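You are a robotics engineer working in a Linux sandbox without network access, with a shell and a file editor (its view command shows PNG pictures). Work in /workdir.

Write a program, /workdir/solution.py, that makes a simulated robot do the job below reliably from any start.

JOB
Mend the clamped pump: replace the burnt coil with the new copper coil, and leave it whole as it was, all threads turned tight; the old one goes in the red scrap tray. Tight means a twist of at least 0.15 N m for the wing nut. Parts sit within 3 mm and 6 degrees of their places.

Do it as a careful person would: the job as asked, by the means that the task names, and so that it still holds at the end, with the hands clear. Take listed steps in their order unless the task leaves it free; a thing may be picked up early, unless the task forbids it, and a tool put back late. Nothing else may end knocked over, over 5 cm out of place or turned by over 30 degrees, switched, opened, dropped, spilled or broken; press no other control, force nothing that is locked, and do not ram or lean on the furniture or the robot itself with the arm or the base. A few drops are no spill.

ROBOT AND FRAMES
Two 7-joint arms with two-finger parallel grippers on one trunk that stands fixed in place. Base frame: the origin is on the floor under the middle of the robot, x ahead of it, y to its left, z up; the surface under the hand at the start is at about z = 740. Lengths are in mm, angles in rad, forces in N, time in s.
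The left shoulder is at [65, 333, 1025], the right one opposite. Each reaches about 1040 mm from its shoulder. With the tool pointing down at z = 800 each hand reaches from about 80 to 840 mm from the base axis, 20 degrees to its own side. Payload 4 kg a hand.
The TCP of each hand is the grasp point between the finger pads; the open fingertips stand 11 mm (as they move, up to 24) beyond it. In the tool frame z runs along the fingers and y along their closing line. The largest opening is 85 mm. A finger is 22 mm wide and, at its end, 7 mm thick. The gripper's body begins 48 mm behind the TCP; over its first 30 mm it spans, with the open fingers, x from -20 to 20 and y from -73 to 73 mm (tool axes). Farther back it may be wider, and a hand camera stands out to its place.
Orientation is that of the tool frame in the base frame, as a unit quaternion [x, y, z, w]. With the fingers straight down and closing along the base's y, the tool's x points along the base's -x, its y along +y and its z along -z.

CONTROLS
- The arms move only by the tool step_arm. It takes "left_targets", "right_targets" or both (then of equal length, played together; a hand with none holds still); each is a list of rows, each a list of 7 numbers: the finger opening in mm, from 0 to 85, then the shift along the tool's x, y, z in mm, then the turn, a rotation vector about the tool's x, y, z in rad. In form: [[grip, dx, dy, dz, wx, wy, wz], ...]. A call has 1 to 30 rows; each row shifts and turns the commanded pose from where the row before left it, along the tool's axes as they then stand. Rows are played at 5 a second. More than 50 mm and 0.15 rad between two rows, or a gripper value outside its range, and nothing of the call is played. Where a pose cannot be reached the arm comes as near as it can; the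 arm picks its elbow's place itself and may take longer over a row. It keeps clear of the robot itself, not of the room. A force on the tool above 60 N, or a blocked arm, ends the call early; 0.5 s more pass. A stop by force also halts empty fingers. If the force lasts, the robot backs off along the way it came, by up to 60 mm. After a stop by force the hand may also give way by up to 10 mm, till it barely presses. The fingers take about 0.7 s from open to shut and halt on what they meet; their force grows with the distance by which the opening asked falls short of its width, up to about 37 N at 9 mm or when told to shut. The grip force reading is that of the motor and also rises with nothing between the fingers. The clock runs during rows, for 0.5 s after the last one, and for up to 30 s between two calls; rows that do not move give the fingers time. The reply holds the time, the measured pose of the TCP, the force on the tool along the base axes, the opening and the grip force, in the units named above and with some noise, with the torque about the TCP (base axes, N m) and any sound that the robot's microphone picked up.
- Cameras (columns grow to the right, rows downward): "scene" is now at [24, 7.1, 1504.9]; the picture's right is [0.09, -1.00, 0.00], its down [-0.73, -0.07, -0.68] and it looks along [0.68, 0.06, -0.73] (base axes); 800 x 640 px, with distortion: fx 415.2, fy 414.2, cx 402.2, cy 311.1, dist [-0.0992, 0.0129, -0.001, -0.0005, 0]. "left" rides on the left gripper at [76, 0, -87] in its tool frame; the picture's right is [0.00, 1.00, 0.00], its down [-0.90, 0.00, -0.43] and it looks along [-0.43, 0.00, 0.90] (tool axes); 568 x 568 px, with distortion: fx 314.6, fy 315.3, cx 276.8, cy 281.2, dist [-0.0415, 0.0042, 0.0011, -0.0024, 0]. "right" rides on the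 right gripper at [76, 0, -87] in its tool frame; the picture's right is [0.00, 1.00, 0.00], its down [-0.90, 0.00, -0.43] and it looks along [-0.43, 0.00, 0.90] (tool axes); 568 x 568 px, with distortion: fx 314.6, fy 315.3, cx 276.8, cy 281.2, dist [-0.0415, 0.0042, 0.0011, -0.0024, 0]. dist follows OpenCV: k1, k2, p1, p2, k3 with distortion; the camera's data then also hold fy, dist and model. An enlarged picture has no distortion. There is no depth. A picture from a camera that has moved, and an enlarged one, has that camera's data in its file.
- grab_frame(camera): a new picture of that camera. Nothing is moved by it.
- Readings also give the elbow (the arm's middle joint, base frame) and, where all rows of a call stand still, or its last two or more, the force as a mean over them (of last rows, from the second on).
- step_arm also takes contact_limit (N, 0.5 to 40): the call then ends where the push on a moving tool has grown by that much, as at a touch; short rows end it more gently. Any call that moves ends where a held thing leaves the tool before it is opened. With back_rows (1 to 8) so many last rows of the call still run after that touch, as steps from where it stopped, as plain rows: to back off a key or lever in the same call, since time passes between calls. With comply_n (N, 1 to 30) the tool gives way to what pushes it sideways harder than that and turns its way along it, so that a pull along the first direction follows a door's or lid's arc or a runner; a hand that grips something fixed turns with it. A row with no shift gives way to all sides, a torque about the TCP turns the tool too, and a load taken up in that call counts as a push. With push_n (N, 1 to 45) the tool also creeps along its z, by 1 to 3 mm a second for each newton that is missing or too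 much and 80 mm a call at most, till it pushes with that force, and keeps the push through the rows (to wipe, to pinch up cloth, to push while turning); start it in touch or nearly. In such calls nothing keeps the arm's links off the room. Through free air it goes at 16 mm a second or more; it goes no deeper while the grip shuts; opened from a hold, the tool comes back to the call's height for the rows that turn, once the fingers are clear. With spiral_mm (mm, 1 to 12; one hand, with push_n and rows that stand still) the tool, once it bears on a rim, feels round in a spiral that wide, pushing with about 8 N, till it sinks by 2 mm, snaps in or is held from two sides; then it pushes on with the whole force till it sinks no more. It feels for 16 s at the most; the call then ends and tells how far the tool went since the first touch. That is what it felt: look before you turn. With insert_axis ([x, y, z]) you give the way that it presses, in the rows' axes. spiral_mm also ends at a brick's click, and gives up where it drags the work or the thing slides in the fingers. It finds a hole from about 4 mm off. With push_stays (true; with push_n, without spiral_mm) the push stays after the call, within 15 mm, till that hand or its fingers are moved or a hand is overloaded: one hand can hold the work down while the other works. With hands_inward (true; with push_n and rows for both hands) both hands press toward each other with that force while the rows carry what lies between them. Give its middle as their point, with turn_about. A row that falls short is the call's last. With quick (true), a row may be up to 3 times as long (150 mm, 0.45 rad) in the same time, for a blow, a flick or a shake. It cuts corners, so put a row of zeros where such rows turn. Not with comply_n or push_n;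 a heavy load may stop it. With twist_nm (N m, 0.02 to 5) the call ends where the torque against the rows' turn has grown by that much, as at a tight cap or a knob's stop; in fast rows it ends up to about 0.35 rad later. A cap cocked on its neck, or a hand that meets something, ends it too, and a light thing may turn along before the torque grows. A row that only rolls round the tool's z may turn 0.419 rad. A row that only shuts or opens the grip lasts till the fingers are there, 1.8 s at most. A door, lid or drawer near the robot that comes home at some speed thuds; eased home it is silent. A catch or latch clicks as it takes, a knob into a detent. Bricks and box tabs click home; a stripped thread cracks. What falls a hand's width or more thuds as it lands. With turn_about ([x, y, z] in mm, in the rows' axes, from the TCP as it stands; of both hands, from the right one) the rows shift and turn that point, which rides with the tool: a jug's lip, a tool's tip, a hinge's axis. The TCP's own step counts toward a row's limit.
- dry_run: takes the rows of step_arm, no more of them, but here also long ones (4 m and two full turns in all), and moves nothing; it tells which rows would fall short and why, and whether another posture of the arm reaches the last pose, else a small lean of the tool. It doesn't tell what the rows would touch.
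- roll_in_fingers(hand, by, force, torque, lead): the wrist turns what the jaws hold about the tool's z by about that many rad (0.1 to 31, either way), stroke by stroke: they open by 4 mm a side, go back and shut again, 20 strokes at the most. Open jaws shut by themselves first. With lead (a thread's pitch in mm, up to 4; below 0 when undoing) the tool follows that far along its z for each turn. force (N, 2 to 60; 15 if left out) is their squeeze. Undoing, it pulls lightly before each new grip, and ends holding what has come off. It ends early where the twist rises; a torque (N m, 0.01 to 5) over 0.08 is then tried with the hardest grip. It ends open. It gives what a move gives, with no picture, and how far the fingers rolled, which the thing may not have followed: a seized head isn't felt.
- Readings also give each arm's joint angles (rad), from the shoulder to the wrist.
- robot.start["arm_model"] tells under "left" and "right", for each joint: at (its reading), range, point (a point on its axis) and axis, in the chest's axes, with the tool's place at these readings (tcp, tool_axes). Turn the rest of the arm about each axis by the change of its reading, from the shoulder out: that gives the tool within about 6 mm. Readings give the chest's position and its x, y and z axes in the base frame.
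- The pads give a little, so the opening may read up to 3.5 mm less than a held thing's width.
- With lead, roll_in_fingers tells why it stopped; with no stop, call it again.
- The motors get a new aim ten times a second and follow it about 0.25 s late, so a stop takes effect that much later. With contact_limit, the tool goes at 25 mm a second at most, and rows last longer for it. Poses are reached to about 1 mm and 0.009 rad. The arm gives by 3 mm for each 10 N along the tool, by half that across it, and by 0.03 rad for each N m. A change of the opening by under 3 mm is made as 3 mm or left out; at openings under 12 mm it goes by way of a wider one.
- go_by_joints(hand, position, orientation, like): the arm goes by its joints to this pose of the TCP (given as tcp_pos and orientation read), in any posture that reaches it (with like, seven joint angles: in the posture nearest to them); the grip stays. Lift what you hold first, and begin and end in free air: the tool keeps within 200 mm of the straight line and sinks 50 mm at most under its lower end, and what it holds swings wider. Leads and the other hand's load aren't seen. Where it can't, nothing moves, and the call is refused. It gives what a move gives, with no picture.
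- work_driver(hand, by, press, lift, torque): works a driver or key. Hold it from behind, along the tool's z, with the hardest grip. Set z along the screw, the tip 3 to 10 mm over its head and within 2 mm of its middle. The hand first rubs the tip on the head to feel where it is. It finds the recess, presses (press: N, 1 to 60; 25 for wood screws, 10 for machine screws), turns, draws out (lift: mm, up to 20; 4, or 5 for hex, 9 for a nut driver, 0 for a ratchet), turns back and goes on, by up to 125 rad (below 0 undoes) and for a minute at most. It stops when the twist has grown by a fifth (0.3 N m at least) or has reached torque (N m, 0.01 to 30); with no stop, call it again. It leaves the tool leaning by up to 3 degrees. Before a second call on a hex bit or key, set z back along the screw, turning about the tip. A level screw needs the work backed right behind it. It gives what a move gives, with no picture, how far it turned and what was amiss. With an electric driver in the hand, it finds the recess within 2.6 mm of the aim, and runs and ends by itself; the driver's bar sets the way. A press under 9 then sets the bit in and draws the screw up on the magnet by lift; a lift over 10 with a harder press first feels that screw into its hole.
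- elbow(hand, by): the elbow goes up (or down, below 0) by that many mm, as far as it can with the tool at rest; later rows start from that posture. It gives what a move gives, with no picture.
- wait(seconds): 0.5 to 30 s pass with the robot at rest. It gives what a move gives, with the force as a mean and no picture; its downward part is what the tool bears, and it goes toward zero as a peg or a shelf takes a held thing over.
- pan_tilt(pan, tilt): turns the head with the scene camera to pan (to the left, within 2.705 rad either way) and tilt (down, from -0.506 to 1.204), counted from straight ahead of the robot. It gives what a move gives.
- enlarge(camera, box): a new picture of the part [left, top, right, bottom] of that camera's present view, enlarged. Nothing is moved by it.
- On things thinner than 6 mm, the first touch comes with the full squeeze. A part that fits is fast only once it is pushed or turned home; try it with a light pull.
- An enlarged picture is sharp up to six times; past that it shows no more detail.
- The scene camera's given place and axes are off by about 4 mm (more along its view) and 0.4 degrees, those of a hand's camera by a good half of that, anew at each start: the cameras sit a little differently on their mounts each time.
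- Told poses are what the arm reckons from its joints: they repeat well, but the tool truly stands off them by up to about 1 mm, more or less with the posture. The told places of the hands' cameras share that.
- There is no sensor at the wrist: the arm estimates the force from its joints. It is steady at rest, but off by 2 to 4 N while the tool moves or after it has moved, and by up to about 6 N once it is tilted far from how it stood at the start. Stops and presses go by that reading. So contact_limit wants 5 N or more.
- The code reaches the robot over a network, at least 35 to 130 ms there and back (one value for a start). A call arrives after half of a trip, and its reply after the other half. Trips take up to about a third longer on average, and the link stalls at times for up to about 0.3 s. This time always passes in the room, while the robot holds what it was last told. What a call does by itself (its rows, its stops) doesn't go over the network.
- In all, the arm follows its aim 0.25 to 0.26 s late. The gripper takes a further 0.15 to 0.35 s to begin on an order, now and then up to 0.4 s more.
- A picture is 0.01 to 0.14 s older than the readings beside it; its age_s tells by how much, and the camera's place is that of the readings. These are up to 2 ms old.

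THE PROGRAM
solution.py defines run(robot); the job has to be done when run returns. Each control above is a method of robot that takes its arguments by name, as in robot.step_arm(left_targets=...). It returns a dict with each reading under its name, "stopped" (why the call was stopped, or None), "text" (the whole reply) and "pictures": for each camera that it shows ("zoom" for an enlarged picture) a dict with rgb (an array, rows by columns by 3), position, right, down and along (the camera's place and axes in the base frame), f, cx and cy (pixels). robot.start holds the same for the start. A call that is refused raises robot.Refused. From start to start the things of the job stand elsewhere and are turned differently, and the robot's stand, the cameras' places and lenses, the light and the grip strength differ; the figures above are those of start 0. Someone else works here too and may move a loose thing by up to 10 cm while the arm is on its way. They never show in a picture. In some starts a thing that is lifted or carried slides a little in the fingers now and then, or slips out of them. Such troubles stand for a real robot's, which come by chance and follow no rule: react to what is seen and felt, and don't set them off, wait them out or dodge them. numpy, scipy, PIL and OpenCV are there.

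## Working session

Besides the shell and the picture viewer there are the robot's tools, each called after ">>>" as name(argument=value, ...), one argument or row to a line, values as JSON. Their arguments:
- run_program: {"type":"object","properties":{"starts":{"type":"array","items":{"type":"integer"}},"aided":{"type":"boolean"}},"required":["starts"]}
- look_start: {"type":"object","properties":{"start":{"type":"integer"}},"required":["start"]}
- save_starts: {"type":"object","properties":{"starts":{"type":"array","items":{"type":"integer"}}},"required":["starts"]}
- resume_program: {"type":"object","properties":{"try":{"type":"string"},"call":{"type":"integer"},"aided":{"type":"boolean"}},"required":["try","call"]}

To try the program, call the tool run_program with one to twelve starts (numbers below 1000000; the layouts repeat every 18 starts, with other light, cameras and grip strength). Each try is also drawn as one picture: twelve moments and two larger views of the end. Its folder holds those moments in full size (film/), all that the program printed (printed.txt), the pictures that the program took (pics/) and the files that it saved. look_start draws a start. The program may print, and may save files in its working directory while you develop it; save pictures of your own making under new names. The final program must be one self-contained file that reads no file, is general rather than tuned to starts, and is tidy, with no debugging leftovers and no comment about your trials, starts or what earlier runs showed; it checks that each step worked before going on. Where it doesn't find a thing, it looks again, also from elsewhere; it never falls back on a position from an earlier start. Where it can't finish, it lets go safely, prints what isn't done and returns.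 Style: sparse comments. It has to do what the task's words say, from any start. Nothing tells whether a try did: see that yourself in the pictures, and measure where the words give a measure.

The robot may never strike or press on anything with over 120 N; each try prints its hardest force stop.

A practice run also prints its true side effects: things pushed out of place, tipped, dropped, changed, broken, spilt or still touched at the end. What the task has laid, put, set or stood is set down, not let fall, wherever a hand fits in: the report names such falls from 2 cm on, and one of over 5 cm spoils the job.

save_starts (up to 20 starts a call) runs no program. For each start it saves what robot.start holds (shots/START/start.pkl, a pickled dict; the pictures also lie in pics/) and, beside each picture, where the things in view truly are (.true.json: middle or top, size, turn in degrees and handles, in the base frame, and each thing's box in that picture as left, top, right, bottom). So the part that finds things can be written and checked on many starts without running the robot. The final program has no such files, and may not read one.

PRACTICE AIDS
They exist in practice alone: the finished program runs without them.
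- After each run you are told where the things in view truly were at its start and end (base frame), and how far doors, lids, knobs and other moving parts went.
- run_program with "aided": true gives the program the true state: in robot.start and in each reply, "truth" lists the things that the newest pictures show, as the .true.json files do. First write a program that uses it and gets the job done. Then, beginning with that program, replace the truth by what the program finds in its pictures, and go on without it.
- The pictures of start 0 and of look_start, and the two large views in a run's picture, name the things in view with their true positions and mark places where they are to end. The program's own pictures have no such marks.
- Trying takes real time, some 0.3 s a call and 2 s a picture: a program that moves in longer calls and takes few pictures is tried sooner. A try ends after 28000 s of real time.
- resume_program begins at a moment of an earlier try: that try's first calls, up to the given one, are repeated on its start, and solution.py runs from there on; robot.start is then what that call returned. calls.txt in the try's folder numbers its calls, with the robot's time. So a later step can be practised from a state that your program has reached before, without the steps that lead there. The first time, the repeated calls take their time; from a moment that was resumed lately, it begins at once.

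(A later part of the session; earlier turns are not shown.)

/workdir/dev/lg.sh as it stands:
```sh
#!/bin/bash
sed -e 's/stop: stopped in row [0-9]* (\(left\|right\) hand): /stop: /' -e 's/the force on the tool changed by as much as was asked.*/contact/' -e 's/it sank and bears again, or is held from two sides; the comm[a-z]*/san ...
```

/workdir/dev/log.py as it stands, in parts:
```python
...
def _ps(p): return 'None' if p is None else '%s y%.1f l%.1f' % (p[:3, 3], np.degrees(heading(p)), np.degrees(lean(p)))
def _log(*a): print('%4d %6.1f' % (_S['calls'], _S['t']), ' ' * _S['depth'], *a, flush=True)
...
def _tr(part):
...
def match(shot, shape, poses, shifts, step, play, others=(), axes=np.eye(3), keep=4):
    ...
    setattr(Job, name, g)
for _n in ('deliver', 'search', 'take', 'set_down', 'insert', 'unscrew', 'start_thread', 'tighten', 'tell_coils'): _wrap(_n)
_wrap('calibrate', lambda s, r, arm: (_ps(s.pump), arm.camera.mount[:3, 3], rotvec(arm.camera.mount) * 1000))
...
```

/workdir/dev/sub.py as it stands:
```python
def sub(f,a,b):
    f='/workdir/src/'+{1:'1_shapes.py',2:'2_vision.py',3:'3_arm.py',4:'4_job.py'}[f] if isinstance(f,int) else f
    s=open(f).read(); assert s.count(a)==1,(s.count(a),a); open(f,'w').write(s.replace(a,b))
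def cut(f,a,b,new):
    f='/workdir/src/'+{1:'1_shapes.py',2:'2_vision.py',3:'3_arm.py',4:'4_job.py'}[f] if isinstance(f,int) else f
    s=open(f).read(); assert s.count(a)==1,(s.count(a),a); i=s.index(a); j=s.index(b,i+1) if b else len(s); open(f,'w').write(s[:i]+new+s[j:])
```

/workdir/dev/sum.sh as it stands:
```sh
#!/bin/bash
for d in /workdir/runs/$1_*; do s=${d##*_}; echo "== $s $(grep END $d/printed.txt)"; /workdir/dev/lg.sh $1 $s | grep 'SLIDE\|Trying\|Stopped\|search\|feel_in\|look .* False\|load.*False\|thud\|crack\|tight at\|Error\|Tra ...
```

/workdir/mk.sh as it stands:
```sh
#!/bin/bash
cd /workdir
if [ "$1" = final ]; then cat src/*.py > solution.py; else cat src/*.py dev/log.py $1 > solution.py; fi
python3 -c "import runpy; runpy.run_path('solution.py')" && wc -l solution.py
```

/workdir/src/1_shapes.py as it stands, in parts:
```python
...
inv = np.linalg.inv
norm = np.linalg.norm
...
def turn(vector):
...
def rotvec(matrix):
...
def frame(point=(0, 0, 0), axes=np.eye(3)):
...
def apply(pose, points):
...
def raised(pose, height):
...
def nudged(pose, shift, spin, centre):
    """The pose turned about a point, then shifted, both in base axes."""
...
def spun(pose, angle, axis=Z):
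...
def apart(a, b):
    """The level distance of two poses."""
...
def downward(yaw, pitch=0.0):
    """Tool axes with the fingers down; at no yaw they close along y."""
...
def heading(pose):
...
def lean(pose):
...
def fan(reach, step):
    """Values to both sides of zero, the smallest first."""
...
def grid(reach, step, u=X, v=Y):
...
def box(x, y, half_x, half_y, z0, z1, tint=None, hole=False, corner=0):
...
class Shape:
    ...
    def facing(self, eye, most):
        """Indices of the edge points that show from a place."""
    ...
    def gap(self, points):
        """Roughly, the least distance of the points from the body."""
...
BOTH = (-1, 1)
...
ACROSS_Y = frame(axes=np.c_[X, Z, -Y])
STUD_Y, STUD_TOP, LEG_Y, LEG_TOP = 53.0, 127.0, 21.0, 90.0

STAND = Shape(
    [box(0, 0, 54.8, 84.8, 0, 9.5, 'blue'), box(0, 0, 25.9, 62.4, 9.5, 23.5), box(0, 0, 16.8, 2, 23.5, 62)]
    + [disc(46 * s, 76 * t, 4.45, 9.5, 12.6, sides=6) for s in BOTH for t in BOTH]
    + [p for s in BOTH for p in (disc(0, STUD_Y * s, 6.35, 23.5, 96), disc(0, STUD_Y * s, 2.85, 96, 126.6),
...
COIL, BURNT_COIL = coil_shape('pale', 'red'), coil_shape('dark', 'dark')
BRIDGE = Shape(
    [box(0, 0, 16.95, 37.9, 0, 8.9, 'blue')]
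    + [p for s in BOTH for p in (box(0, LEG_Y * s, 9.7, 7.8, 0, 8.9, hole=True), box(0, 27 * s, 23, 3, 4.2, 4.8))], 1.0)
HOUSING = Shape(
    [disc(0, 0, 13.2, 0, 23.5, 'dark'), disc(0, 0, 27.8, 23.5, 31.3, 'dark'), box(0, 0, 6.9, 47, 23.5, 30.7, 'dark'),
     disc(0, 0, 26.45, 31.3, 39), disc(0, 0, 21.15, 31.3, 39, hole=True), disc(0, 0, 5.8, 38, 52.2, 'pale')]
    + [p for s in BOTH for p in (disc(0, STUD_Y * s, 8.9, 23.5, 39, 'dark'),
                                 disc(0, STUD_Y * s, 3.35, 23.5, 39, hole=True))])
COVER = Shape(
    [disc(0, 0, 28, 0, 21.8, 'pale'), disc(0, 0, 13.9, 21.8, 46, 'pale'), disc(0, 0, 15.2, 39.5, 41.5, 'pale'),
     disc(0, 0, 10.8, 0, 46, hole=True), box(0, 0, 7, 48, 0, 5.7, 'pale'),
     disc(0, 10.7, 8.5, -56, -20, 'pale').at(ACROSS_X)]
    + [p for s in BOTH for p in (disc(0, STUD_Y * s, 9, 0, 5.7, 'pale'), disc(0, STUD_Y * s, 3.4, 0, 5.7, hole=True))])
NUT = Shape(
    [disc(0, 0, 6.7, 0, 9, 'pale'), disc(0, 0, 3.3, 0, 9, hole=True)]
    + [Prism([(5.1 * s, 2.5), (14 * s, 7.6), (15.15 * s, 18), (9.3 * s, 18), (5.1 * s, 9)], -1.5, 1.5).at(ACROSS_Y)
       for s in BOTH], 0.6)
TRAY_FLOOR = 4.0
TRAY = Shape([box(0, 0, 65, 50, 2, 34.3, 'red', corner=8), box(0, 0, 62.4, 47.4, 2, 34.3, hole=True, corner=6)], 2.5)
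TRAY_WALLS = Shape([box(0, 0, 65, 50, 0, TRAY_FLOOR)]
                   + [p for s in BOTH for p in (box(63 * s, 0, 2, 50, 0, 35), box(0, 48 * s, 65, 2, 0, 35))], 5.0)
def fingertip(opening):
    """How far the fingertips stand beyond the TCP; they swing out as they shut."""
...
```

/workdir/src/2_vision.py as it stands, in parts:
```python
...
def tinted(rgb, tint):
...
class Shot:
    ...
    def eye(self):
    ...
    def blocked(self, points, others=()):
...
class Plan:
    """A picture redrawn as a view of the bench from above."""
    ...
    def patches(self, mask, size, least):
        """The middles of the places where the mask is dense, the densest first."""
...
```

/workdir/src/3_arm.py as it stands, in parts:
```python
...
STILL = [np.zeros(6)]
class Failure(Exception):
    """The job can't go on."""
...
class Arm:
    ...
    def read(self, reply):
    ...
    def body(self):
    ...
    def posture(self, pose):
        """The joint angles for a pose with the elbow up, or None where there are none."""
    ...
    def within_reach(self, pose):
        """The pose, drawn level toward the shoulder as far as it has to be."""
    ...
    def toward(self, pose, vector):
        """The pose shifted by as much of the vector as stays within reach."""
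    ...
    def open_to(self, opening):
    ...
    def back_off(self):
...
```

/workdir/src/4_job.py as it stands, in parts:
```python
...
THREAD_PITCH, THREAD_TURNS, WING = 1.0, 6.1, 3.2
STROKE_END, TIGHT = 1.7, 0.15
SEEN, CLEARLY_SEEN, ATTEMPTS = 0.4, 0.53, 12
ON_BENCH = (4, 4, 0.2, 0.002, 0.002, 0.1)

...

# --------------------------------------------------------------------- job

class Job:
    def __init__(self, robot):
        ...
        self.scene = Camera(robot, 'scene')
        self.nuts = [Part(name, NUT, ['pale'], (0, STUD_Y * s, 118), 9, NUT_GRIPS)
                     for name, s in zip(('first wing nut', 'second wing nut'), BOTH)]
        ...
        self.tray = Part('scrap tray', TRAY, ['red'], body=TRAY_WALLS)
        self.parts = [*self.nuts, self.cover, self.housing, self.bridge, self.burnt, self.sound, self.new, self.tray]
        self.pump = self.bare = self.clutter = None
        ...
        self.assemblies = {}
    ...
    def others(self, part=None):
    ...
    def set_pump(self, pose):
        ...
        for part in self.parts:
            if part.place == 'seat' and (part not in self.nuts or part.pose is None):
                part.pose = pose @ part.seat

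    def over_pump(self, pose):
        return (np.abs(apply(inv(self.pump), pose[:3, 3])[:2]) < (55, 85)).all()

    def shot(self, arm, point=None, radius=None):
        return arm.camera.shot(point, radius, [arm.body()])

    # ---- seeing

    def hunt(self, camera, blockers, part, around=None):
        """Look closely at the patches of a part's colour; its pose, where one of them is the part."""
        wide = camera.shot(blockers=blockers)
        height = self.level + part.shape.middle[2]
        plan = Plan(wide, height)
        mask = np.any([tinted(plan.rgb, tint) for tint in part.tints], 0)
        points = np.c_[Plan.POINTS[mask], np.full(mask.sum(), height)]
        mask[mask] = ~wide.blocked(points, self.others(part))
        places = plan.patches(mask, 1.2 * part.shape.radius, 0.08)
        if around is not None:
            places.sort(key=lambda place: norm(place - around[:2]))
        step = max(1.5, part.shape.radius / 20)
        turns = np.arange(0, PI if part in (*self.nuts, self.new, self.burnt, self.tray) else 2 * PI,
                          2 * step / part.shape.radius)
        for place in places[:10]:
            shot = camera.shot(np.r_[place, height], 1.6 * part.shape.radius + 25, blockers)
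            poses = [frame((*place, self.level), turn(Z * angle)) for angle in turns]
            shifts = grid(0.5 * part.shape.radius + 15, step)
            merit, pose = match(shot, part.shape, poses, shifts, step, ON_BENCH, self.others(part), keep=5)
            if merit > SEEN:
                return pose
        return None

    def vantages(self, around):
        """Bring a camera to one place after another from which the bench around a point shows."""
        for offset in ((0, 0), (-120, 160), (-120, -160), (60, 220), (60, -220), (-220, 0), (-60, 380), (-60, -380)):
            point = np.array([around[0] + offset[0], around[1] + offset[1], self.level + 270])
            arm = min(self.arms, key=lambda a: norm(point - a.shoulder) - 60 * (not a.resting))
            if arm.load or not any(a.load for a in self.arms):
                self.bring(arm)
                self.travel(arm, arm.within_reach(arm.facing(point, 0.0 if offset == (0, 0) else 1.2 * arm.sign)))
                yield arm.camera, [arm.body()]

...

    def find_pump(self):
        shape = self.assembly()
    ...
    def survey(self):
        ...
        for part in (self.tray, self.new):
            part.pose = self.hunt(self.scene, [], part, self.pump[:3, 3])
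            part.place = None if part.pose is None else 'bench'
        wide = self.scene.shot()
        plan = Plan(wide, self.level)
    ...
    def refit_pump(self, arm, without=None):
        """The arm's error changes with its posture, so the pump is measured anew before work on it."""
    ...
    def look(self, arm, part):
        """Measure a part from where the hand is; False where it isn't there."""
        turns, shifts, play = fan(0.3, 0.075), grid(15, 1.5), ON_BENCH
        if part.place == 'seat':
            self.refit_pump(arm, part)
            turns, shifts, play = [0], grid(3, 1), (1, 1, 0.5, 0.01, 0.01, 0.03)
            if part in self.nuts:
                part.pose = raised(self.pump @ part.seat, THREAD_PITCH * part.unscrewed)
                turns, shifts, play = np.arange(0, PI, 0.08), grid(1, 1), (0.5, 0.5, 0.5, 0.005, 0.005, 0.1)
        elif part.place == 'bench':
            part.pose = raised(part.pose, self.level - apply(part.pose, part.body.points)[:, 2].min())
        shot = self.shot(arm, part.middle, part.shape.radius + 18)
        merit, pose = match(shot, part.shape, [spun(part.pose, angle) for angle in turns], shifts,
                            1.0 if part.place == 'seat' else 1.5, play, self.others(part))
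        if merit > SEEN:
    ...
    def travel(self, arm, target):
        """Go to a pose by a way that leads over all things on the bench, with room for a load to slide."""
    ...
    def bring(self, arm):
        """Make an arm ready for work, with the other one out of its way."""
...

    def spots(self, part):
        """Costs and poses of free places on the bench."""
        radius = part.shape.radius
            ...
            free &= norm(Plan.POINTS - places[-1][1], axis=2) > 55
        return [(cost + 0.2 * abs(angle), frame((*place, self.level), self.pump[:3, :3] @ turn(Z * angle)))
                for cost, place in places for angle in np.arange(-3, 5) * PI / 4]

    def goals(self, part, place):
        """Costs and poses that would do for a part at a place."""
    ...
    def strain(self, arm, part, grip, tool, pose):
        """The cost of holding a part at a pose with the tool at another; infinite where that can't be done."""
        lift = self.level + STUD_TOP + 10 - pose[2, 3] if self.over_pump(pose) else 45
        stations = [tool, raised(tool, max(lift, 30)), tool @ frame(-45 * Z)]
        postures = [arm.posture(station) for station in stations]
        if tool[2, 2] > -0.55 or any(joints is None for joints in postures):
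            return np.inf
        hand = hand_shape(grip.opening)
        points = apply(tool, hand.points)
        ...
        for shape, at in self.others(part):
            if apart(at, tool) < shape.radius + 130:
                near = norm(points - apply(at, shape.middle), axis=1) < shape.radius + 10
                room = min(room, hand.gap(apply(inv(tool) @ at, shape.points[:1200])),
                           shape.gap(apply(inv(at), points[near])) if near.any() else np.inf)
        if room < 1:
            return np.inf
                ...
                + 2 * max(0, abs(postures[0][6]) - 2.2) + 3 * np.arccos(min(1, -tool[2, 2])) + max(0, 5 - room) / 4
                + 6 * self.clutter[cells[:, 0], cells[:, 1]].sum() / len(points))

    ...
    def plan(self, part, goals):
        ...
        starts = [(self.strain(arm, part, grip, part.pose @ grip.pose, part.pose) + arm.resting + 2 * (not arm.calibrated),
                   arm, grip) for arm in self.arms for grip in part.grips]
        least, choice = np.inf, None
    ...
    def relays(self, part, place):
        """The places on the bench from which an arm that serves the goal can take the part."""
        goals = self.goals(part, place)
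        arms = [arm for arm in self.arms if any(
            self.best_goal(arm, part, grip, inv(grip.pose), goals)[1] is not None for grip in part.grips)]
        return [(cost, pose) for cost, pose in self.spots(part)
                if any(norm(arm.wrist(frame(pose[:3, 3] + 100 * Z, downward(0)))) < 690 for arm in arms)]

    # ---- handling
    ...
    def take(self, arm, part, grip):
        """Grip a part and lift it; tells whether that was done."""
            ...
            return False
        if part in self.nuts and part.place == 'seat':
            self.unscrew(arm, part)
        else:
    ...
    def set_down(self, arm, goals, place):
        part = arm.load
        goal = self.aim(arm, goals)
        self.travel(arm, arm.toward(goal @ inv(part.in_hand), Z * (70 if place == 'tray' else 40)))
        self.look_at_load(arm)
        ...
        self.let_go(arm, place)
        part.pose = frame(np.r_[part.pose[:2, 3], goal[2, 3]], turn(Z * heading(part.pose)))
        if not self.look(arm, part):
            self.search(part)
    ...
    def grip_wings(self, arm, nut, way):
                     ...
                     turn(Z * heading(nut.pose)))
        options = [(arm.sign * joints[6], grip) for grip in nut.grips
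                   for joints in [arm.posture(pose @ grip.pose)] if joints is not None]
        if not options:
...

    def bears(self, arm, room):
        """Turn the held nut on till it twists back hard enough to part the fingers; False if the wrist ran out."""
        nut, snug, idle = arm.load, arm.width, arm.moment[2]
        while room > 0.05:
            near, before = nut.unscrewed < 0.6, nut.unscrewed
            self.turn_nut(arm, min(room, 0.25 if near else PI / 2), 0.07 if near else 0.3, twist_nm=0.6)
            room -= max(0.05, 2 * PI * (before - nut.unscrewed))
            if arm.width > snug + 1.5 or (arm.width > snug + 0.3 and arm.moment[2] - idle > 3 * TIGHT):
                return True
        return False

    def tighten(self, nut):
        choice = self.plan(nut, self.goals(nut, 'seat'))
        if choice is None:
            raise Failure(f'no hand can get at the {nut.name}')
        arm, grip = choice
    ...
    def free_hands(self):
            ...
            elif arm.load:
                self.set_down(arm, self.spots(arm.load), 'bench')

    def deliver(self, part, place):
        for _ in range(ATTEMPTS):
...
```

>>> run_program(
  starts=[9,12,1,15],
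  aided=true,
)

```text
start 9: the program ran to its end; ended at 1205 s after 740 calls; force stops 0; side effects: none; picture: runs/015_start9/film.png
truly, at the start (base frame, mm): copper coil middle [668.0, 121.0, 783.0], turned -90.0 degrees; new copper coil middle [493.0, 77.0, 759.0], turned -71.0 degrees; terminal bridge middle [668.0, 100.0, 807.0], turned -90.0 degrees; rotor housing middle [668.0, 100.0, 833.0], turned -90.0 degrees; seal ring middle [668.0, 100.0, 848.0], turned -90.0 degrees; volute cover middle [654.0, 100.0, 875.0], turned -90.0 degrees; wing nut middle [668.0, 153.0, 867.0], turned -90.0 degrees; wing nut middle [668.0, 47.0, 867.0], turned -90.0 degrees; burnt coil middle [668.0, 79.0, 783.0], turned -90.0 degrees; red scrap tray top [728.0, -120.0, 744.0], turned -90.0 degrees; thumb nut middle [576.0, 473.0, 759.0], turned -90.0 degrees; rotor middle [688.0, 410.0, 824.0], turned -90.0 degrees; thumb nut middle [576.0, 523.0, 759.0], turned -90.0 degrees; spinner cap middle [631.0, 515.0, 763.0], turned -90.0 degrees; link plug middle [688.0, 465.0, 766.0], turned -90.0 degrees
truly, at the end (base frame, mm): copper coil middle [668.0, 121.0, 783.0], turned -90.0 degrees; new copper coil middle [668.0, 79.0, 783.0], turned 90.0 degrees; terminal bridge middle [668.0, 100.0, 807.0], turned -90.0 degrees; rotor housing middle [668.0, 100.0, 833.0], turned -91.0 degrees; seal ring middle [668.0, 100.0, 848.0], turned -91.0 degrees; volute cover middle [655.0, 99.0, 875.0], turned -90.0 degrees; wing nut middle [668.0, 153.0, 867.0], turned -50.0 degrees; wing nut middle [668.0, 47.0, 867.0], turned -69.0 degrees; burnt coil middle [729.0, -119.0, 763.0], turned -90.0 degrees; red scrap tray top [728.0, -120.0, 744.0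], turned -90.0 degrees; thumb nut middle [576.0, 523.0, 759.0], turned -90.0 degrees; thumb nut middle [576.0, 473.0, 759.0], turned -90.0 degrees; thumb nut middle [576.0, 573.0, 759.0], turned -90.0 degrees
..............................................................................................................................................................................................................................................................................................................................................................................................................................................................................................................................................................................................................................................................................................................................................................................................................................................................................................................................................................................................................................................................................................................................................................................................................................................................................................................................................................................................................................................................................................................................................................................................................................................................................................................................................................................................................................................................................................................................................................................................................................................................................................................................................................................................................................................................................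.....................................................................................................................................................................................................................................................................................................................

start 12: the program ran to its end; ended at 1144 s after 691 calls; force stops 0; side effects: none; picture: runs/015_start12/film.png
truly, at the start (base frame, mm): copper coil middle [668.0, 21.0, 783.0], turned -90.0 degrees; new copper coil middle [518.0, 50.0, 759.0], turned 31.0 degrees; terminal bridge middle [668.0, 0.0, 807.0], turned -90.0 degrees; rotor housing middle [668.0, 0.0, 833.0], turned -90.0 degrees; seal ring middle [668.0, 0.0, 848.0], turned -90.0 degrees; volute cover middle [654.0, 0.0, 875.0], turned -90.0 degrees; wing nut middle [668.0, 53.0, 867.0], turned -90.0 degrees; wing nut middle [668.0, -53.0, 867.0], turned -90.0 degrees; burnt coil middle [668.0, -21.0, 783.0], turned -90.0 degrees; red scrap tray top [728.0, -220.0, 744.0], turned -90.0 degrees
truly, at the end (base frame, mm): copper coil middle [668.0, 21.0, 783.0], turned -90.0 degrees; new copper coil middle [668.0, -21.0, 783.0], turned -90.0 degrees; terminal bridge middle [669.0, 0.0, 807.0], turned -90.0 degrees; rotor housing middle [667.0, 0.0, 833.0], turned -90.0 degrees; seal ring middle [668.0, 0.0, 848.0], turned -90.0 degrees; volute cover middle [654.0, 1.0, 875.0], turned -90.0 degrees; wing nut middle [668.0, 53.0, 867.0], turned -45.0 degrees; wing nut middle [668.0, -53.0, 867.0], turned -38.0 degrees; burnt coil middle [727.0, -219.0, 763.0], turned 150.0 degrees; red scrap tray top [728.0, -220.0, 744.0], turned -90.0 degrees; thumb nut middle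 [576.0, 523.0, 759.0], turned -90.0 degrees; thumb nut middle [576.0, 473.0, 759.0], turned -90.0 degrees
.....................................................................................................................................................................................................................................................................................................................................................................................................................................................................................................................................................................................................................................................................................................................................................................................................................................................................................................................................................................................................................................................................................................................................................................................................................................................................................................................................................................................................................................................................................................................................................................................................................................................................................................................................................................................................................................................................................................................................................................................................................................................................................................................................................................................................................................................................................................................................................................................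..............................................................................................................................................................................................................

start 1: the program ran to its end; ended at 79 s after 54 calls; force stops 0; side effects: none; picture: runs/015_start1/film.png
truly, at the start (base frame, mm): copper coil middle [668.0, 221.0, 783.0], turned -90.0 degrees; new copper coil middle [742.0, 215.0, 759.0], turned -90.0 degrees; terminal bridge middle [668.0, 200.0, 807.0], turned -90.0 degrees; rotor housing middle [668.0, 200.0, 833.0], turned -90.0 degrees; seal ring middle [668.0, 200.0, 848.0], turned -90.0 degrees; volute cover middle [654.0, 200.0, 875.0], turned -90.0 degrees; wing nut middle [668.0, 253.0, 867.0], turned -90.0 degrees; wing nut middle [668.0, 147.0, 867.0], turned -90.0 degrees; burnt coil middle [668.0, 179.0, 783.0], turned -90.0 degrees; red scrap tray top [621.0, -23.0, 744.0], turned 93.0 degrees; red scrap tray middle [621.0, -23.0, 757.0], turned 93.0 degrees; shop towel middle [668.0, -227.0, 759.0], its own corners [[641.0, -194.0, 741.0], [611.0, -323.0, 743.0], [745.0, -273.0, 741.0], [655.0, -124.0, 741.0]], 18% lying open
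truly, at the end (base frame, mm): copper coil middle [668.0, 221.0, 783.0], turned -90.0 degrees; new copper coil middle [742.0, 215.0, 759.0], turned -90.0 degrees; terminal bridge middle [668.0, 200.0, 807.0], turned -90.0 degrees; rotor housing middle [668.0, 200.0, 833.0], turned -90.0 degrees; seal ring middle [668.0, 200.0, 848.0], turned -90.0 degrees; volute cover middle [654.0, 200.0, 875.0], turned -90.0 degrees; wing nut middle [668.0, 253.0, 867.0], turned -90.0 degrees; wing nut middle [668.0, 147.0, 867.0], turned -90.0 degrees; burnt coil middle [668.0, 179.0, 783.0], turned -90.0 degrees; red scrap tray top [621.0, -23.0, 744.0], turned 93.0 degrees; thumb nut middle [576.0, 573.0, 759.0], turned -90.0 degrees
..............................................................................................................................................................................................................................................................................................................................................................................................................................................................................................................................................................................................................................................................................................................................................................................................................................................................................................................................................................................................................................................................................................................................................................................................................................................................................................................................................................................................................................................................................................................................................................................................................................................................................................................................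.....................................................................................................................................................................................................................................................................................................................................................................................................................................................................................................................................................................................................................................................................................................................................................................................................................................................................

start 15: the program ran to its end; ended at 1105 s after 672 calls; force stops 0; side effects: none; picture: runs/015_start15/film.png
truly, at the start (base frame, mm): copper coil middle [618.0, 71.0, 783.0], turned -90.0 degrees; new copper coil middle [608.0, -240.0, 759.0], turned -86.0 degrees; terminal bridge middle [618.0, 50.0, 807.0], turned -90.0 degrees; rotor housing middle [618.0, 50.0, 833.0], turned -90.0 degrees; seal ring middle [618.0, 50.0, 848.0], turned -90.0 degrees; volute cover middle [604.0, 50.0, 875.0], turned -90.0 degrees; wing nut middle [618.0, 103.0, 867.0], turned -90.0 degrees; wing nut middle [618.0, -3.0, 867.0], turned -90.0 degrees; burnt coil middle [618.0, 29.0, 783.0], turned -90.0 degrees; red scrap tray top [488.0, 14.0, 744.0], turned 114.0 degrees
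truly, at the end (base frame, mm): copper coil middle [618.0, 71.0, 783.0], turned -90.0 degrees; new copper coil middle [618.0, 29.0, 783.0], turned -90.0 degrees; terminal bridge middle [618.0, 50.0, 807.0], turned -90.0 degrees; rotor housing middle [618.0, 50.0, 833.0], turned -90.0 degrees; seal ring middle [618.0, 50.0, 848.0], turned -90.0 degrees; volute cover middle [604.0, 50.0, 875.0], turned -90.0 degrees; wing nut middle [618.0, 103.0, 867.0], turned -56.0 degrees; wing nut middle [618.0, -3.0, 867.0], turned -51.0 degrees; burnt coil middle [488.0, 14.0, 763.0], turned 54.0 degrees; red scrap tray top [488.0, 14.0, 744.0], turned 114.0 degrees; thumb nut middle [526.0, 523.0, 759.0], turned -90.0 degrees; thumb nut middle [526.0, 473.0, 759.0], turned -90.0 degrees; thumb nut middle [526.0, 573.0, 759.0], turned -90.0 degrees; thumb nut middle [526.0, 423.0, 759.0], turned -90.0 degrees; spinner cap middle [581.0, 465.0, 763.0], turned -90.0 degrees; drive collar middle [581.0, 540.0, 757.0], turned -90.0 degrees
............................................................................................................................................................................................................................................................................................................................................................................................................................................................................................................................................................................................................................................................................................................................................................................................................................................................................................................................................................................................................................................................................................................................................................................................................................................................................................................................................................................................................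.......................................................................................................................................................................................................................................................................................................................................................................................................................................................................................................................................................................................................................................................................................................................................................................................................................................................................................................................................................................................................................................................................................................................................................................................
```

```bash
cd /workdir; dev/sum.sh 015 24; ./dev/lg.sh 015 start1 | cut -c1-150 | head -50
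```

```text
== start1   54   78.5  END
 17 16.9 search new coil
Stopped: no hand can get at the first wing nut. Not done: take off the first wing nut; take off the second wing nut; take off the cover; take off the 
== start12  691 1143.7  END
 339 574.7 look right new coil -> False [501.2 55.2 740.3] y123.2 l0.1 TRUE [451.0, 69.0] foot 740.0 y132.0 t0
 339 574.7 search new coil
The first wing nut is tight at 0.58 N m.
The second wing nut is tight at 0.42 N m.
== start15  672 1105.5  END
The first wing nut is tight at 0.33 N m.
The second wing nut is tight at 0.52 N m.
== start9  740 1204.9  END
 435 698.1 stop: the held thing left the tool; the commanded pose is now the ['heard: thud'] 
 435 698.1 TRUE SLIDE first wing nut [ 0.2 0.3 187.5] tilt 0 foot 740.0
Trying again: the first wing nut slipped out of the fingers.
 435 698.1 search first wing nut
 470 754.8 TRUE SLIDE first wing nut [ -1. -0.5 -187.4] tilt 1 foot 761.0
 471 756.6 stop: the held thing left the tool; the commanded pose is now the ['heard: thud'] 
 471 756.6 TRUE SLIDE first wing nut [ 0.1 -1.7 183.7] tilt 0 foot 740.0
Trying again: the first wing nut slipped out of the fingers.
 471 756.6 search first wing nut
 502 808.8 feel_in left -> gap 1.9 off [-0. -0.4] TRUE [668.0, 47.0] foot 864.0 y73.0 t0
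The first wing nut is tight at 0.82 N m.
 628 1018.6 feel_in left -> gap -1.2 off [ 0.6 -1.9] TRUE [668.0, 153.0] foot 864.0 y81.0 t0
The second wing nut is tight at 0.57 N m.
 4 16.9 match PUMP 0.79 (tint 0.95) [671.5 209.7 743.2] y0.4 l0.1
 6 16.9 match TRAY 0.89 (tint 0.90) [628. -14.3 740. ] y93.0 l0.0
 8 16.9 match COIL 0.17 (tint 0.39) [666.1 -20.9 740. ] y3.1 l0.0
 9 16.9 match COIL 0.22 (tint 0.41) [ 682.8 -130. 740. ] y10.6 l0.0
 10 16.9 match COIL 0.17 (tint 0.40) [ 616.6 -210.3 740. ] y145.0 l0.0
 11 16.9 match COIL 0.14 (tint 0.27) [ 731.3 -225.8 740. ] y138.3 l0.0
 12 16.9 match COIL 0.11 (tint 0.11) [783.6 648.5 740. ] y-1.6 l0.0
 13 16.9 match COIL 0.16 (tint 0.35) [ 637.8 -241.8 740. ] y46.9 l0.0
 14 16.9 match COIL 0.19 (tint 0.41) [ 690.8 -226. 740. ] y129.3 l0.0
 15 16.9 match COIL 0.17 (tint 0.24) [787.6 696.3 740. ] y0.8 l0.0
 16 16.9 match COIL 0.19 (tint 0.34) [784.6 763.6 740. ] y41.9 l0.0
 17 16.9 search new coil
 22 35.8 match PUMP 0.68 (tint 0.92) [669.2 199. 740.9] y0.1 l0.2
 25 40.2 match PUMP 0.71 (tint 0.93) [668.6 200.8 741. ] y-0.0 l0.2
 28 44.6 match PUMP 0.76 (tint 0.95) [666.4 199.7 740.5] y0.1 l0.1
 31 47.9 match PUMP 0.76 (tint 0.96) [666.4 199.2 740.6] y-0.1 l0.1
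 31 47.9 calibrate left -> [667.7 199.5 740.6] y0.1 l0.0 [0.5 0.5 0.4] [ 1.5 3.1 -0.1]
 34 53.6 match COIL 0.16 (tint 0.27) [654.4 -4.2 740.6] y92.5 l0.0
 35 53.6 match COIL 0.06 (tint 0.14) [572.2 591.8 740.6] y118.8 l0.0
 36 53.6 match COIL 0.39 (tint 0.85) [203.9 577. 740.6] y-179.9 l0.0
 39 58.3 match COIL 0.09 (tint 0.07) [769.8 578.6 740.6] y53.1 l0.0
 40 58.3 match COIL 0.13 (tint 0.20) [685.1 642.4 740.6] y166.7 l0.0
 41 58.3 match COIL 0.13 (tint 0.00) [605.5 662.2 740.6] y0.9 l0.0
 42 58.3 match COIL 0.17 (tint 0.36) [774.2 706.7 740.6] y70.6 l0.0
 43 58.3 match COIL 0.24 (tint 0.00) [605.7 730.2 740.6] y-0.3 l0.0
 44 58.3 match COIL 0.18 (tint 0.23) [228.3 726.7 740.6] y131.8 l0.0
 47 65.8 match COIL 0.08 (tint 0.16) [648.2 13.7 740.6] y92.8 l0.0
 48 65.8 match COIL 0.17 (tint 0.34) [ 677.6 -142. 740.6] y92.4 l0.0
 52 71.5 match COIL 0.60 (tint 0.81) [742.7 214.7 740.6] y0.1 l0.0
 52 71.5 deliver first wing nut bench
 52 71.5 plan first wing nut -> 128 None
 52 71.5 plan first wing nut -> 128 None
Stopped: no hand can get at the first wing nut. Not done: take off the first wing nut; take off the second wing nut; take off the cover; take off the 
 54 78.5 END
......................................................................................................................................................
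```

```bash
cd /workdir; ./dev/lg.sh 015 start9 | sed -n '/ 435 .*search/,/ 471 .*stop/p' | cut -c1-130;  ./dev/lg.sh 015 start12 | sed -n '/ 339 .*look/,/shut_on/p' | cut -c1-150; for s in 9 12 15; do ./dev/lg.sh 015 start$s | grep -B5 'tight at' | grep turn_nut | awk '{printf "%s w%s Mz%s; ", $8,$10,$12}'; echo; done
```

```text
 435 698.1 search first wing nut
 442 712.5 match PUMP 0.75 (tint 0.92) [667.7 97.7 739.2] y0.2 l0.1
 445 716.9 match PUMP 0.76 (tint 0.94) [665.4 98.8 738.3] y0.2 l0.3
 448 721.2 match PUMP 0.77 (tint 0.91) [666.9 101.6 738. ] y0.1 l0.5
 451 724.5 match PUMP 0.77 (tint 0.96) [667.7 102.2 739.2] y0.2 l0.5
 451 724.5 calibrate right -> [667. 99.5 740.3] y0.1 l0.0 [ 1.2 -0.1 -2.4] [ 2.5 -1.8 0.3]
 454 730.0 match NUT 0.70 (tint 0.92) [536.3 -62.9 740.3] y1.9 l0.0
 454 730.0 plan first wing nut -> 8 ('left', 'w', 3.2, 'tool', ([-0., 0., -1.]), ([ 1., 0., -0.]))
 454 730.0 take left first wing nut
 462 744.8 match NUT 0.74 (tint 0.85) [537. -61.3 740.2] y2.0 l0.0
 462 744.8 look left first wing nut -> True [537. -61.3 740.2] y2.0 l0.0 TRUE [537.0, -62.0] foot 740.0 y2.0 t0
 469 753.4 shut_on left first wing nut -> 3.2 [537.3 -61.6 775.9] j [ 0.7 1. 0.1 1.1 -0.1 1. -0.7] TRUE [537.0, -62.0] foot 740.0 
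 470 754.8 TRUE SLIDE first wing nut [ -1. -0.5 -187.4] tilt 1 foot 761.0
 470 754.8 start_thread left
 471 756.6 stop: the held thing left the tool; the commanded pose is now the ['heard: thud'] 
 339 574.7 look right new coil -> False [501.2 55.2 740.3] y123.2 l0.1 TRUE [451.0, 69.0] foot 740.0 y132.0 t0
 339 574.7 search new coil
 347 587.0 match COIL 0.84 (tint 0.79) [450.9 69.7 740.3] y132.3 l0.0
 347 587.0 plan new coil -> 2 ('left', 'w', 38, 'tool', ([ 0.1, 0.1, -1. ]), ([0.7, 0.7, 0.2]))
 347 587.0 take left new coil
 350 591.8 match COIL 0.93 (tint 0.77) [451.5 69.5 740.3] y132.3 l0.0
 350 591.8 look left new coil -> True [451.5 69.5 740.3] y132.3 l0.0 TRUE [451.0, 69.0] foot 740.0 y132.0 t0
 353 598.0 shut_on left new coil -> 38.0 [448.9 66.8 777.1] j [ 0.9 0.7 0.3 1.8 -0. 0.6 -1.4] TRUE [452.0, 70.0] foot 740.0 y132.0 t0
0.06 w3.2 Mz0.20; 0.02 w3.5 Mz0.33; -0.02 w3.5 Mz0.61; -0.06 w5.1 Mz0.61; 0.09 w3.2 Mz0.08; 0.06 w3.2 Mz0.13; 0.03 w3.5 Mz0.19; -0.01 w4.0 Mz0.64; 
0.02 w3.2 Mz0.23; -0.01 w3.2 Mz0.25; -0.05 w3.6 Mz0.48; -0.09 w3.6 Mz0.66; 0.12 w3.2 Mz0.02; 0.08 w3.2 Mz0.20; 0.06 w3.2 Mz0.22; 0.02 w3.6 Mz0.53; 
0.12 w3.2 Mz-0.11; 0.08 w3.2 Mz-0.11; 0.06 w3.2 Mz-0.01; 0.02 w3.6 Mz0.27; 0.09 w3.2 Mz0.00; 0.06 w3.2 Mz0.01; 0.02 w3.6 Mz0.11; -0.01 w3.6 Mz0.41; 
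```

```bash
cd /workdir; cat > /tmp/e.py <<'EOF'
exec(open('/workdir/dev/sub.py').read())
cut(4, "ON_BENCH = (4, 4", "# --------------------------------------------------------------------- job", '''ON_BENCH, ON_PUMP = (4, 4, 0.2, 0.002, 0.002, 0.1), (2, 2, 2, 0.05, 0.05, 0.05)


class Grip:
    """A way to hold a part: the pads meet it at a height, and their tips reach on by depth."""

    def __init__(self, width, opening, height, depth, axes):
        self.width, self.opening, self.point = width, opening, Z * height
        self.pose = frame(self.point - axes[:, 2] * (fingertip(width) - depth), axes)


class Part:
    """A loose thing.

    Its seat is in the pump's frame, and entry is how far above that it first meets the pump.
    Its sides are the turns that lay it down, and waist is the height at which it is then held.
    Its place is 'seat', 'pump' (but not seated), 'bench', 'tray', 'hand' or None (lost).
    """

    def __init__(self, name, shape, tint, seat=None, entry=0.0, grips=(), turns=(0,), sides=(), waist=0, body=None):
        self.name, self.shape, self.body, self.tint = name, shape, body or shape, tint
        self.seat, self.entry, self.turns = frame(seat or (0, 0, 0)), entry, turns
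        self.upright_grips, self.sides, self.waist = grips, sides, waist
        self.place = 'seat' if seat else None
        self.pose = self.in_hand = self.grip = None
        self.unscrewed, self.slack = 0.0, False

    @property
    def middle(self):
        return apply(self.pose, self.shape.middle)

    @property
    def lying(self):
        return lean(self.pose) > 0.7

    def grips(self):
        if not self.lying:
            return self.upright_grips
        axes, yaw = self.pose[:3, :3], np.arctan2(self.pose[1, 2], self.pose[0, 2])
        points = (self.shape.points - self.waist * Z) @ axes.T @ turn(Z * yaw)
        width = np.ptp(points[np.abs(points[:, 0]) < 20, 1]) - 1
        depths = [(pitch, (-points[:, 2].min() - 11 * abs(np.sin(pitch))) / np.cos(pitch)) for pitch in fan(0.5, 0.25)]
        return [Grip(width, round(width + 18), self.waist, min(depth, 10), axes.T @ downward(yaw + flip, pitch))
                for flip in (0, PI) for pitch, depth in depths if depth > 4.5]

    def held_well(self):
        slide = self.grip.pose @ self.in_hand
        return norm(apply(slide, self.grip.point) - self.grip.point) < 9 and norm(rotvec(slide)) < 0.2


ALONG_X, ALONG_Y = (PI / 2, -PI / 2), (0.0, PI)
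COIL_GRIPS = [Grip(width, width + 18, 19, 5, downward(yaw, pitch))
              for width, yaws in ((38, ALONG_X), (34, ALONG_Y)) for yaw in yaws for pitch in fan(0.4, 0.2)]
NUT_GRIPS = [Grip(WING, 18, 14, 2.8, downward(yaw)) for yaw in ALONG_Y]
COVER_GRIPS = [Grip(28, 50, 34, 8, downward(yaw)) for yaw in ALONG_X + ALONG_Y]
HOUSING_GRIPS = [Grip(56, 75, 27, 9, downward(yaw)) for yaw in ALONG_X]
BRIDGE_GRIPS = [Grip(34, 56, 4.5, 3, downward(yaw)) for yaw in ALONG_X]
COIL_SIDES = [turn(axis * PI / 2) for axis in (X, Y)]
NUT_SIDES = [turn(X * PI / 2) @ turn(Z * roll) for roll in fan(0.34, 0.17)] + [turn(X * 2 * PI / 3)]


''')
cut(4, "        self.nuts = [Part(", "        self.parts = [", '''        self.nuts = [Part(name, NUT, 'pale', (0, STUD_Y * s, 118), 9, NUT_GRIPS, (0, PI), NUT_SIDES, 16)
                     for name, s in zip(('first wing nut', 'second wing nut'), BOTH)]
        self.cover = Part('cover', COVER, 'pale', (0, 0, 112), 15, COVER_GRIPS)
        self.housing = Part('rotor housing', HOUSING, 'dark', (0, 0, 73), 31, HOUSING_GRIPS)
        self.bridge = Part('terminal bridge', BRIDGE, 'blue', (0, 0, 62), 28, BRIDGE_GRIPS)
        self.burnt = Part('burnt coil', BURNT_COIL, 'dark', (0, -LEG_Y, 24), 66, COIL_GRIPS, (0, PI), COIL_SIDES, 19)
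        self.sound = Part('sound coil', COIL, 'red', (0, LEG_Y, 24))
        self.new = Part('new coil', COIL, 'red', None, 66, COIL_GRIPS, (0, PI), COIL_SIDES, 19)
        self.tray = Part('scrap tray', TRAY, 'red', turns=(0, PI), body=TRAY_WALLS)
''')
sub(4, "            if part.place == 'seat' and (part not in self.nuts or part.pose is None):\n                part.pose = pose @ part.seat\n",
       "            if part.place == 'seat':\n                part.pose = raised(pose @ part.seat, THREAD_PITCH * part.unscrewed)\n")
cut(4, "    def over_pump(self, pose):", "    def find_pump(self):", '''    def over_pump(self, pose):
        return (np.abs(apply(inv(self.pump), pose[:3, 3])[:2]) < (55, 85)).all()

    def in_tray(self, pose):
        return self.tray.place is not None and (np.abs(apply(inv(self.tray.pose), pose[:3, 3])[:2]) < (60, 45)).all()

    def standing(self, part, pose):
        """The pose let down on the bench, the tray's floor or the pump's plate."""
        floor = 0 if part is self.tray else TRAY_FLOOR * self.in_tray(pose) + PLATE * self.over_pump(pose)
        return raised(pose, self.level + floor - apply(pose, part.body.points)[:, 2].min())

    def shot(self, arm, point=None, radius=None):
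        return arm.camera.shot(point, radius, [arm.body()])

    # ---- seeing

    def hunt(self, camera, blockers, part):
        """Look closely at the patches of a part's colour; True where one of them is the part."""
        around, reach = (self.pump[:2, 3], 480) if part.pose is None else (part.pose[:2, 3], 260)
        wide, radius = camera.shot(blockers=blockers), part.shape.radius
        height = self.level + part.shape.middle[2]
        plan = Plan(wide, height)
        mask = tinted(plan.rgb, part.tint) & (norm(Plan.POINTS - around, axis=2) < reach)
        mask[mask] = ~wide.blocked(np.c_[Plan.POINTS[mask], np.full(mask.sum(), height)], self.others(part))
        step = max(1.5, radius / 20)
        turns, shifts = np.arange(0, 2 * PI, 2 * step / radius), grid(0.5 * radius + 15, step)
        stances = [[turn(Z * angle) for angle in turns[:len(turns) // len(part.turns) + 1]]]
        if part.sides and part.pose is not None:
            stances.append([turn(Z * angle) @ side for angle in turns for side in part.sides])
        best = (0.47, None)
        for place in sorted(plan.patches(mask, 1.2 * radius, 0.08), key=lambda p: norm(p - around))[:8]:
            point = np.r_[place, height]
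            shot = camera.shot(point, 1.6 * radius + 25, blockers)
            for stance in stances:
                poses = [self.standing(part, frame(point - axes @ part.shape.middle, axes)) for axes in stance]
                if best[0] < 0.68:
                    fit = match(shot, part.shape, poses, shifts, step, ON_BENCH, self.others(part), keep=6)
                    best = max(best, fit, key=lambda item: item[0])
            if best[0] > 0.6:
                break
        if best[1] is not None:
            part.pose, part.place = best[1], 'tray' if self.in_tray(best[1]) else 'bench'
        return best[1] is not None

    def hunt_on_pump(self, arm, part):
        """Look for a part on or over its seat, where it may sit askew."""
        seat = self.pump @ part.seat
        self.travel(arm, arm.within_reach(arm.facing(apply(self.pump, 210 * Z), 1.5 * arm.sign)))
        self.refit_pump(arm)
        shot = self.shot(arm, apply(seat, part.shape.middle + Z * part.entry / 2), part.shape.radius + part.entry / 2 + 15)
        turns = np.arange(0, PI, 0.15) if part in self.nuts else fan(0.2, 0.07)
        poses = [nudged(spun(seat, angle), 0, tilt, apply(seat, part.shape.middle))
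                 for tilt in grid(0.2, 0.1) for angle in turns]
        shifts = np.concatenate([grid(8, 2) + Z * height for height in np.arange(-2, part.entry + 5, 2)])
        merit, pose = match(shot, part.shape, poses, shifts, 2.0, ON_PUMP, self.others(part), keep=12)
        if merit > CLEARLY_SEEN:
            home = norm(pose[:3, 3] - seat[:3, 3]) < 2.5 and norm(rotvec(inv(seat) @ pose)) < 0.07
            part.pose, part.place = pose, 'seat' if home and part not in self.nuts else 'pump'
        return merit > CLEARLY_SEEN

    def search(self, part):
        """Find a part that isn't where it was thought to be, from one place after another."""
        around = self.pump if part.pose is None else part.pose
        part.place = None
        if part.pose is None:
            offsets = ((90, 0), (0, 220), (0, -220), (-200, 0), (-140, 300), (-140, -300), (100, 160), (100, -160))
        else:
            offsets = ((0, 0), (-110, 0), (0, 130), (0, -130), (80, 0), (-120, 120), (-120, -120))
        for i, offset in enumerate(offsets):
            point = np.r_[around[:2, 3] + offset, self.level + 250]
            arm = min(self.arms, key=lambda a: norm(point - a.shoulder) + 200 * a.resting - 1e4 * bool(a.load))
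            self.bring(arm)
            if not arm.load:
                arm.open_to(85.0)
            if i == 0 and part.pose is not None and part.entry and apart(around, self.pump) < 150:
                if self.hunt_on_pump(arm, part):
                    return
            self.travel(arm, arm.within_reach(arm.facing(point, (0, 1.3, -1.3)[i % 3])))
            if self.hunt(arm.camera, [arm.body()], part):
                return
        raise Failure(f'the {part.name} is nowhere to be seen')

''')
sub(4, """            part.pose = self.hunt(self.scene, [], part, self.pump[:3, 3])
            part.place = None if part.pose is None else 'bench'
""", """            self.hunt(self.scene, [], part)
""")
sub(4, "part.pose, part.place = best[1], 'tray' if self.in_tray(best[1]) else 'bench'", "part.pose, part.place = best[1], 'tray' if self.in_tray(best[1]) else 'bench'")
cut(4, "        turns, shifts, play = fan(0.3, 0.075), grid(15, 1.5), ON_BENCH", "        shot = self.shot(arm, part.middle, part.shape.radius + 18)", '''        turns, shifts, play = fan(0.3, 0.075), grid(15, 1.5), ON_BENCH
        if part.place == 'seat':
            self.refit_pump(arm, part)
            turns, shifts, play = [0], grid(3, 1), (1, 1, 0.5, 0.01, 0.01, 0.03)
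            if part in self.nuts:
                turns, shifts, play = np.arange(0, PI, 0.08), grid(1, 1), (0.5, 0.5, 0.5, 0.005, 0.005, 0.1)
        elif part.place == 'pump':
            turns, shifts, play = [0], grid(4, 1), ON_PUMP
        else:
            part.pose = self.standing(part, part.pose)
''')
sub(4, """                            1.0 if part.place == 'seat' else 1.5, play, self.others(part))""", """                            1.5 if play is ON_BENCH else 1.0, play, self.others(part))""")
sub(4, "    def spots(self, part):\n        \"\"\"Costs and poses of free places on the bench.\"\"\"", "    def spots(self, part, askew=False):\n        \"\"\"Costs and poses of free places on the bench; a part held askew may be let go leaning, or on its side.\"\"\"")
cut(4, "        return [(cost + 0.2 * abs(angle), frame((*place, self.level)", "    def goals(self", '''        stances = [(0, np.eye(3))]
        if askew and part.sides:
            stances += [(1, turn(tilt)) for tilt in grid(0.4, 0.4)[1:] if norm(tilt) < 0.5]
            stances += [(20, axes) for side in part.sides[:2] for axes in (side, side.T)]
        stances = [(extra + 0.2 * abs(angle), self.standing(part, frame(axes=turn(Z * (heading(self.pump) + angle)) @ axes)))
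                   for extra, axes in stances for angle in np.arange(-3, 5) * PI / 4]
        return [(cost + extra, frame((*place, 0)) @ pose) for cost, place in places for extra, pose in stances]

''')
sub(4, "if tool[2, 2] > -0.55 or any(joints is None for joints in postures):\n            return np.inf\n", "if any(joints is None for joints in postures):\n            return np.inf\n")
sub(4, "        lift = self.level + STUD_TOP + 10 - pose[2, 3] if self.over_pump(pose) else 45\n        stations", "        if tool[2, 2] > -0.3:\n            return np.inf\n        lift = self.level + STUD_TOP + 10 - pose[2, 3] if self.over_pump(pose) else 45\n        stations")
sub(4, """            if apart(at, tool) < shape.radius + 130:
                near = norm(points - apply(at, shape.middle), axis=1) < shape.radius + 10
                room = min(room, hand.gap(apply(inv(tool) @ at, shape.points[:1200])),
                           shape.gap(apply(inv(at), points[near])) if near.any() else np.inf)
""", """            near = points[norm(points - apply(at, shape.middle), axis=1) < shape.radius + 25]
            if len(near):
                room = min(room, hand.gap(apply(inv(tool) @ at, shape.points[:1200])), shape.gap(apply(inv(at), near)))
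""")
sub(4, "+ 6 * self.clutter[", "+ 15 * self.clutter[")
sub(4, "arm, grip) for arm in self.arms for grip in part.grips]", "arm, grip) for grip in part.grips() for arm in self.arms]")
sub(4, "is not None for grip in part.grips)]", "is not None for grip in part.grips())]")
sub(4, "for grip in nut.grips\n", "for grip in NUT_GRIPS\n")
sub(4, """        if part in self.nuts and part.place == 'seat':
            self.unscrew(arm, part)""", """        if part in self.nuts and apart(part.pose, self.pump @ part.seat) < 3:
            self.unscrew(arm, part)""")
sub(4, "        part.pose = frame(np.r_[part.pose[:2, 3], goal[2, 3]], turn(Z * heading(part.pose)))\n", "        part.pose = frame(part.pose[:3, 3], turn(Z * heading(part.pose)))\n")
cut(4, "        goals = self.goals(part, place)\n        choice = self.plan(part, goals)\n        if choice is None:\n            place", "        if choice is None:\n            raise Failure(f'no hand can get at the {part.name}')", '''        goals = self.goals(part, place)
        choice = None if part.lying else self.plan(part, goals)
        if choice is None:
            place, goals = 'bench', self.spots(part, True) if part.lying else self.relays(part, place)
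            choice = self.plan(part, goals)
''')
sub(4, "                self.set_down(arm, self.spots(arm.load), 'bench')\n\n    def deliver", "                self.set_down(arm, self.spots(arm.load, True), 'bench')\n\n    def deliver")
sub(4, "            goal = self.aim(arm, goals)\n            self.travel(arm, arm.toward(goal @ inv(part.in_hand), Z * 20))", "            goal = self.aim(arm, self.spots(part, True))\n            self.travel(arm, arm.toward(goal @ inv(part.in_hand), Z * 20))")
sub(1, "STUD_Y, STUD_TOP, LEG_Y, LEG_TOP = 53.0, 127.0, 21.0, 90.0", "STUD_Y, STUD_TOP, LEG_Y, PLATE = 53.0, 127.0, 21.0, 9.5")
sub(1, "[box(0, 0, 54.8, 84.8, 0, 9.5, 'blue'), box(0, 0, 25.9, 62.4, 9.5, 23.5)", "[box(0, 0, 54.8, 84.8, 0, PLATE, 'blue'), box(0, 0, 25.9, 62.4, PLATE, 23.5)")
sub(1, "4.45, 9.5, 12.6", "4.45, PLATE, 12.6")
cut(4, "    def bears(self, arm, room):", "    def tighten(self, nut):", '''    def bears(self, arm, room):
        """Turn the held nut on till it twists back hard enough to part the fingers; False if the wrist ran out."""
        nut, snug, moments = arm.load, arm.width, [arm.moment[2]]
        while room > 0.05:
            near, before = nut.unscrewed < 0.6, nut.unscrewed
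            self.turn_nut(arm, min(room, 0.25 if near else PI / 2), 0.07 if near else 0.3, twist_nm=0.6)
            room -= max(0.05, 2 * PI * (before - nut.unscrewed))
            if arm.width > snug + 1.2 or (arm.width > snug + 0.2 and arm.moment[2] - np.median(moments) > 3.3 * TIGHT):
                return True
            moments.append(arm.moment[2])
        return False

''')
sub('/workdir/dev/log.py', "'tighten', 'tell_coils')", "'tighten', 'tell_coils', 'hunt_on_pump')")
EOF
python3 /tmp/e.py && ./mk.sh; grep -n "LEG_TOP\|tints\b" src/*.py | head
```

```text
1504 solution.py
src/2_vision.py:129:        tints = np.array([s.tint or '' for s in shape.solids])[t.argmin(0)[hit]]
src/2_vision.py:131:        good = sum(tinted(rgb[tints == name], name).sum() for name in set(tints) - {''})
src/2_vision.py:132:        return good / (np.sum(tints != '') + 3)
```

```bash
cd /workdir; cat > dev/tip.py <<'EOF'

def _tip(self, part, yaw, pitch, height):
    arm, grip = self.plan(part, self.spots(part))
    if not self.take(arm, part, grip): return
    goal = self.aim(arm, self.spots(part))
    tool = arm.facing(goal[:3, 3] + Z * height, yaw) @ frame(axes=turn(Y * pitch))
    _log('TIP', part.name, arm.posture(tool))
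    self.travel(arm, tool)
    arm.open_to(60.0); arm.play(STILL); part.place = None
    arm.back_off()
    try:
        self.search(part)
        _log('FOUND', _ps(part.pose), _tr(part))
        for _ in range(4):
            if not part.lying: break
            try:
                self.free_hands()
                if part.place is None: self.search(part)
                self.carry(part, 'seat')
            except Mishap as m: print('Trying', m)
        _log('STOOD', _ps(part.pose), _tr(part))
    except Failure as f: print('Stopped', f)
def _steps(self):
    n = self.nuts[0]; P = functools.partial
    return [('s', self.survey), ('n', P(self.deliver, n, 'bench')),
            ('t', P(_tip, self, self.new, 1.6, -1.0, 50)), ('t', P(_tip, self, self.new, -1.6, -1.0, 60)),
            ('t', P(_tip, self, n, 1.6, -1.05, 50)), ('t', P(_tip, self, n, -1.6, -1.05, 60)), ('t', P(_tip, self, n, 2.2, -1.0, 90)), ('t', P(_tip, self, n, -2.2, -1.0, 70))]
Job.steps = _steps
EOF
./mk.sh dev/tip.py
```

```text
1532 solution.py
```

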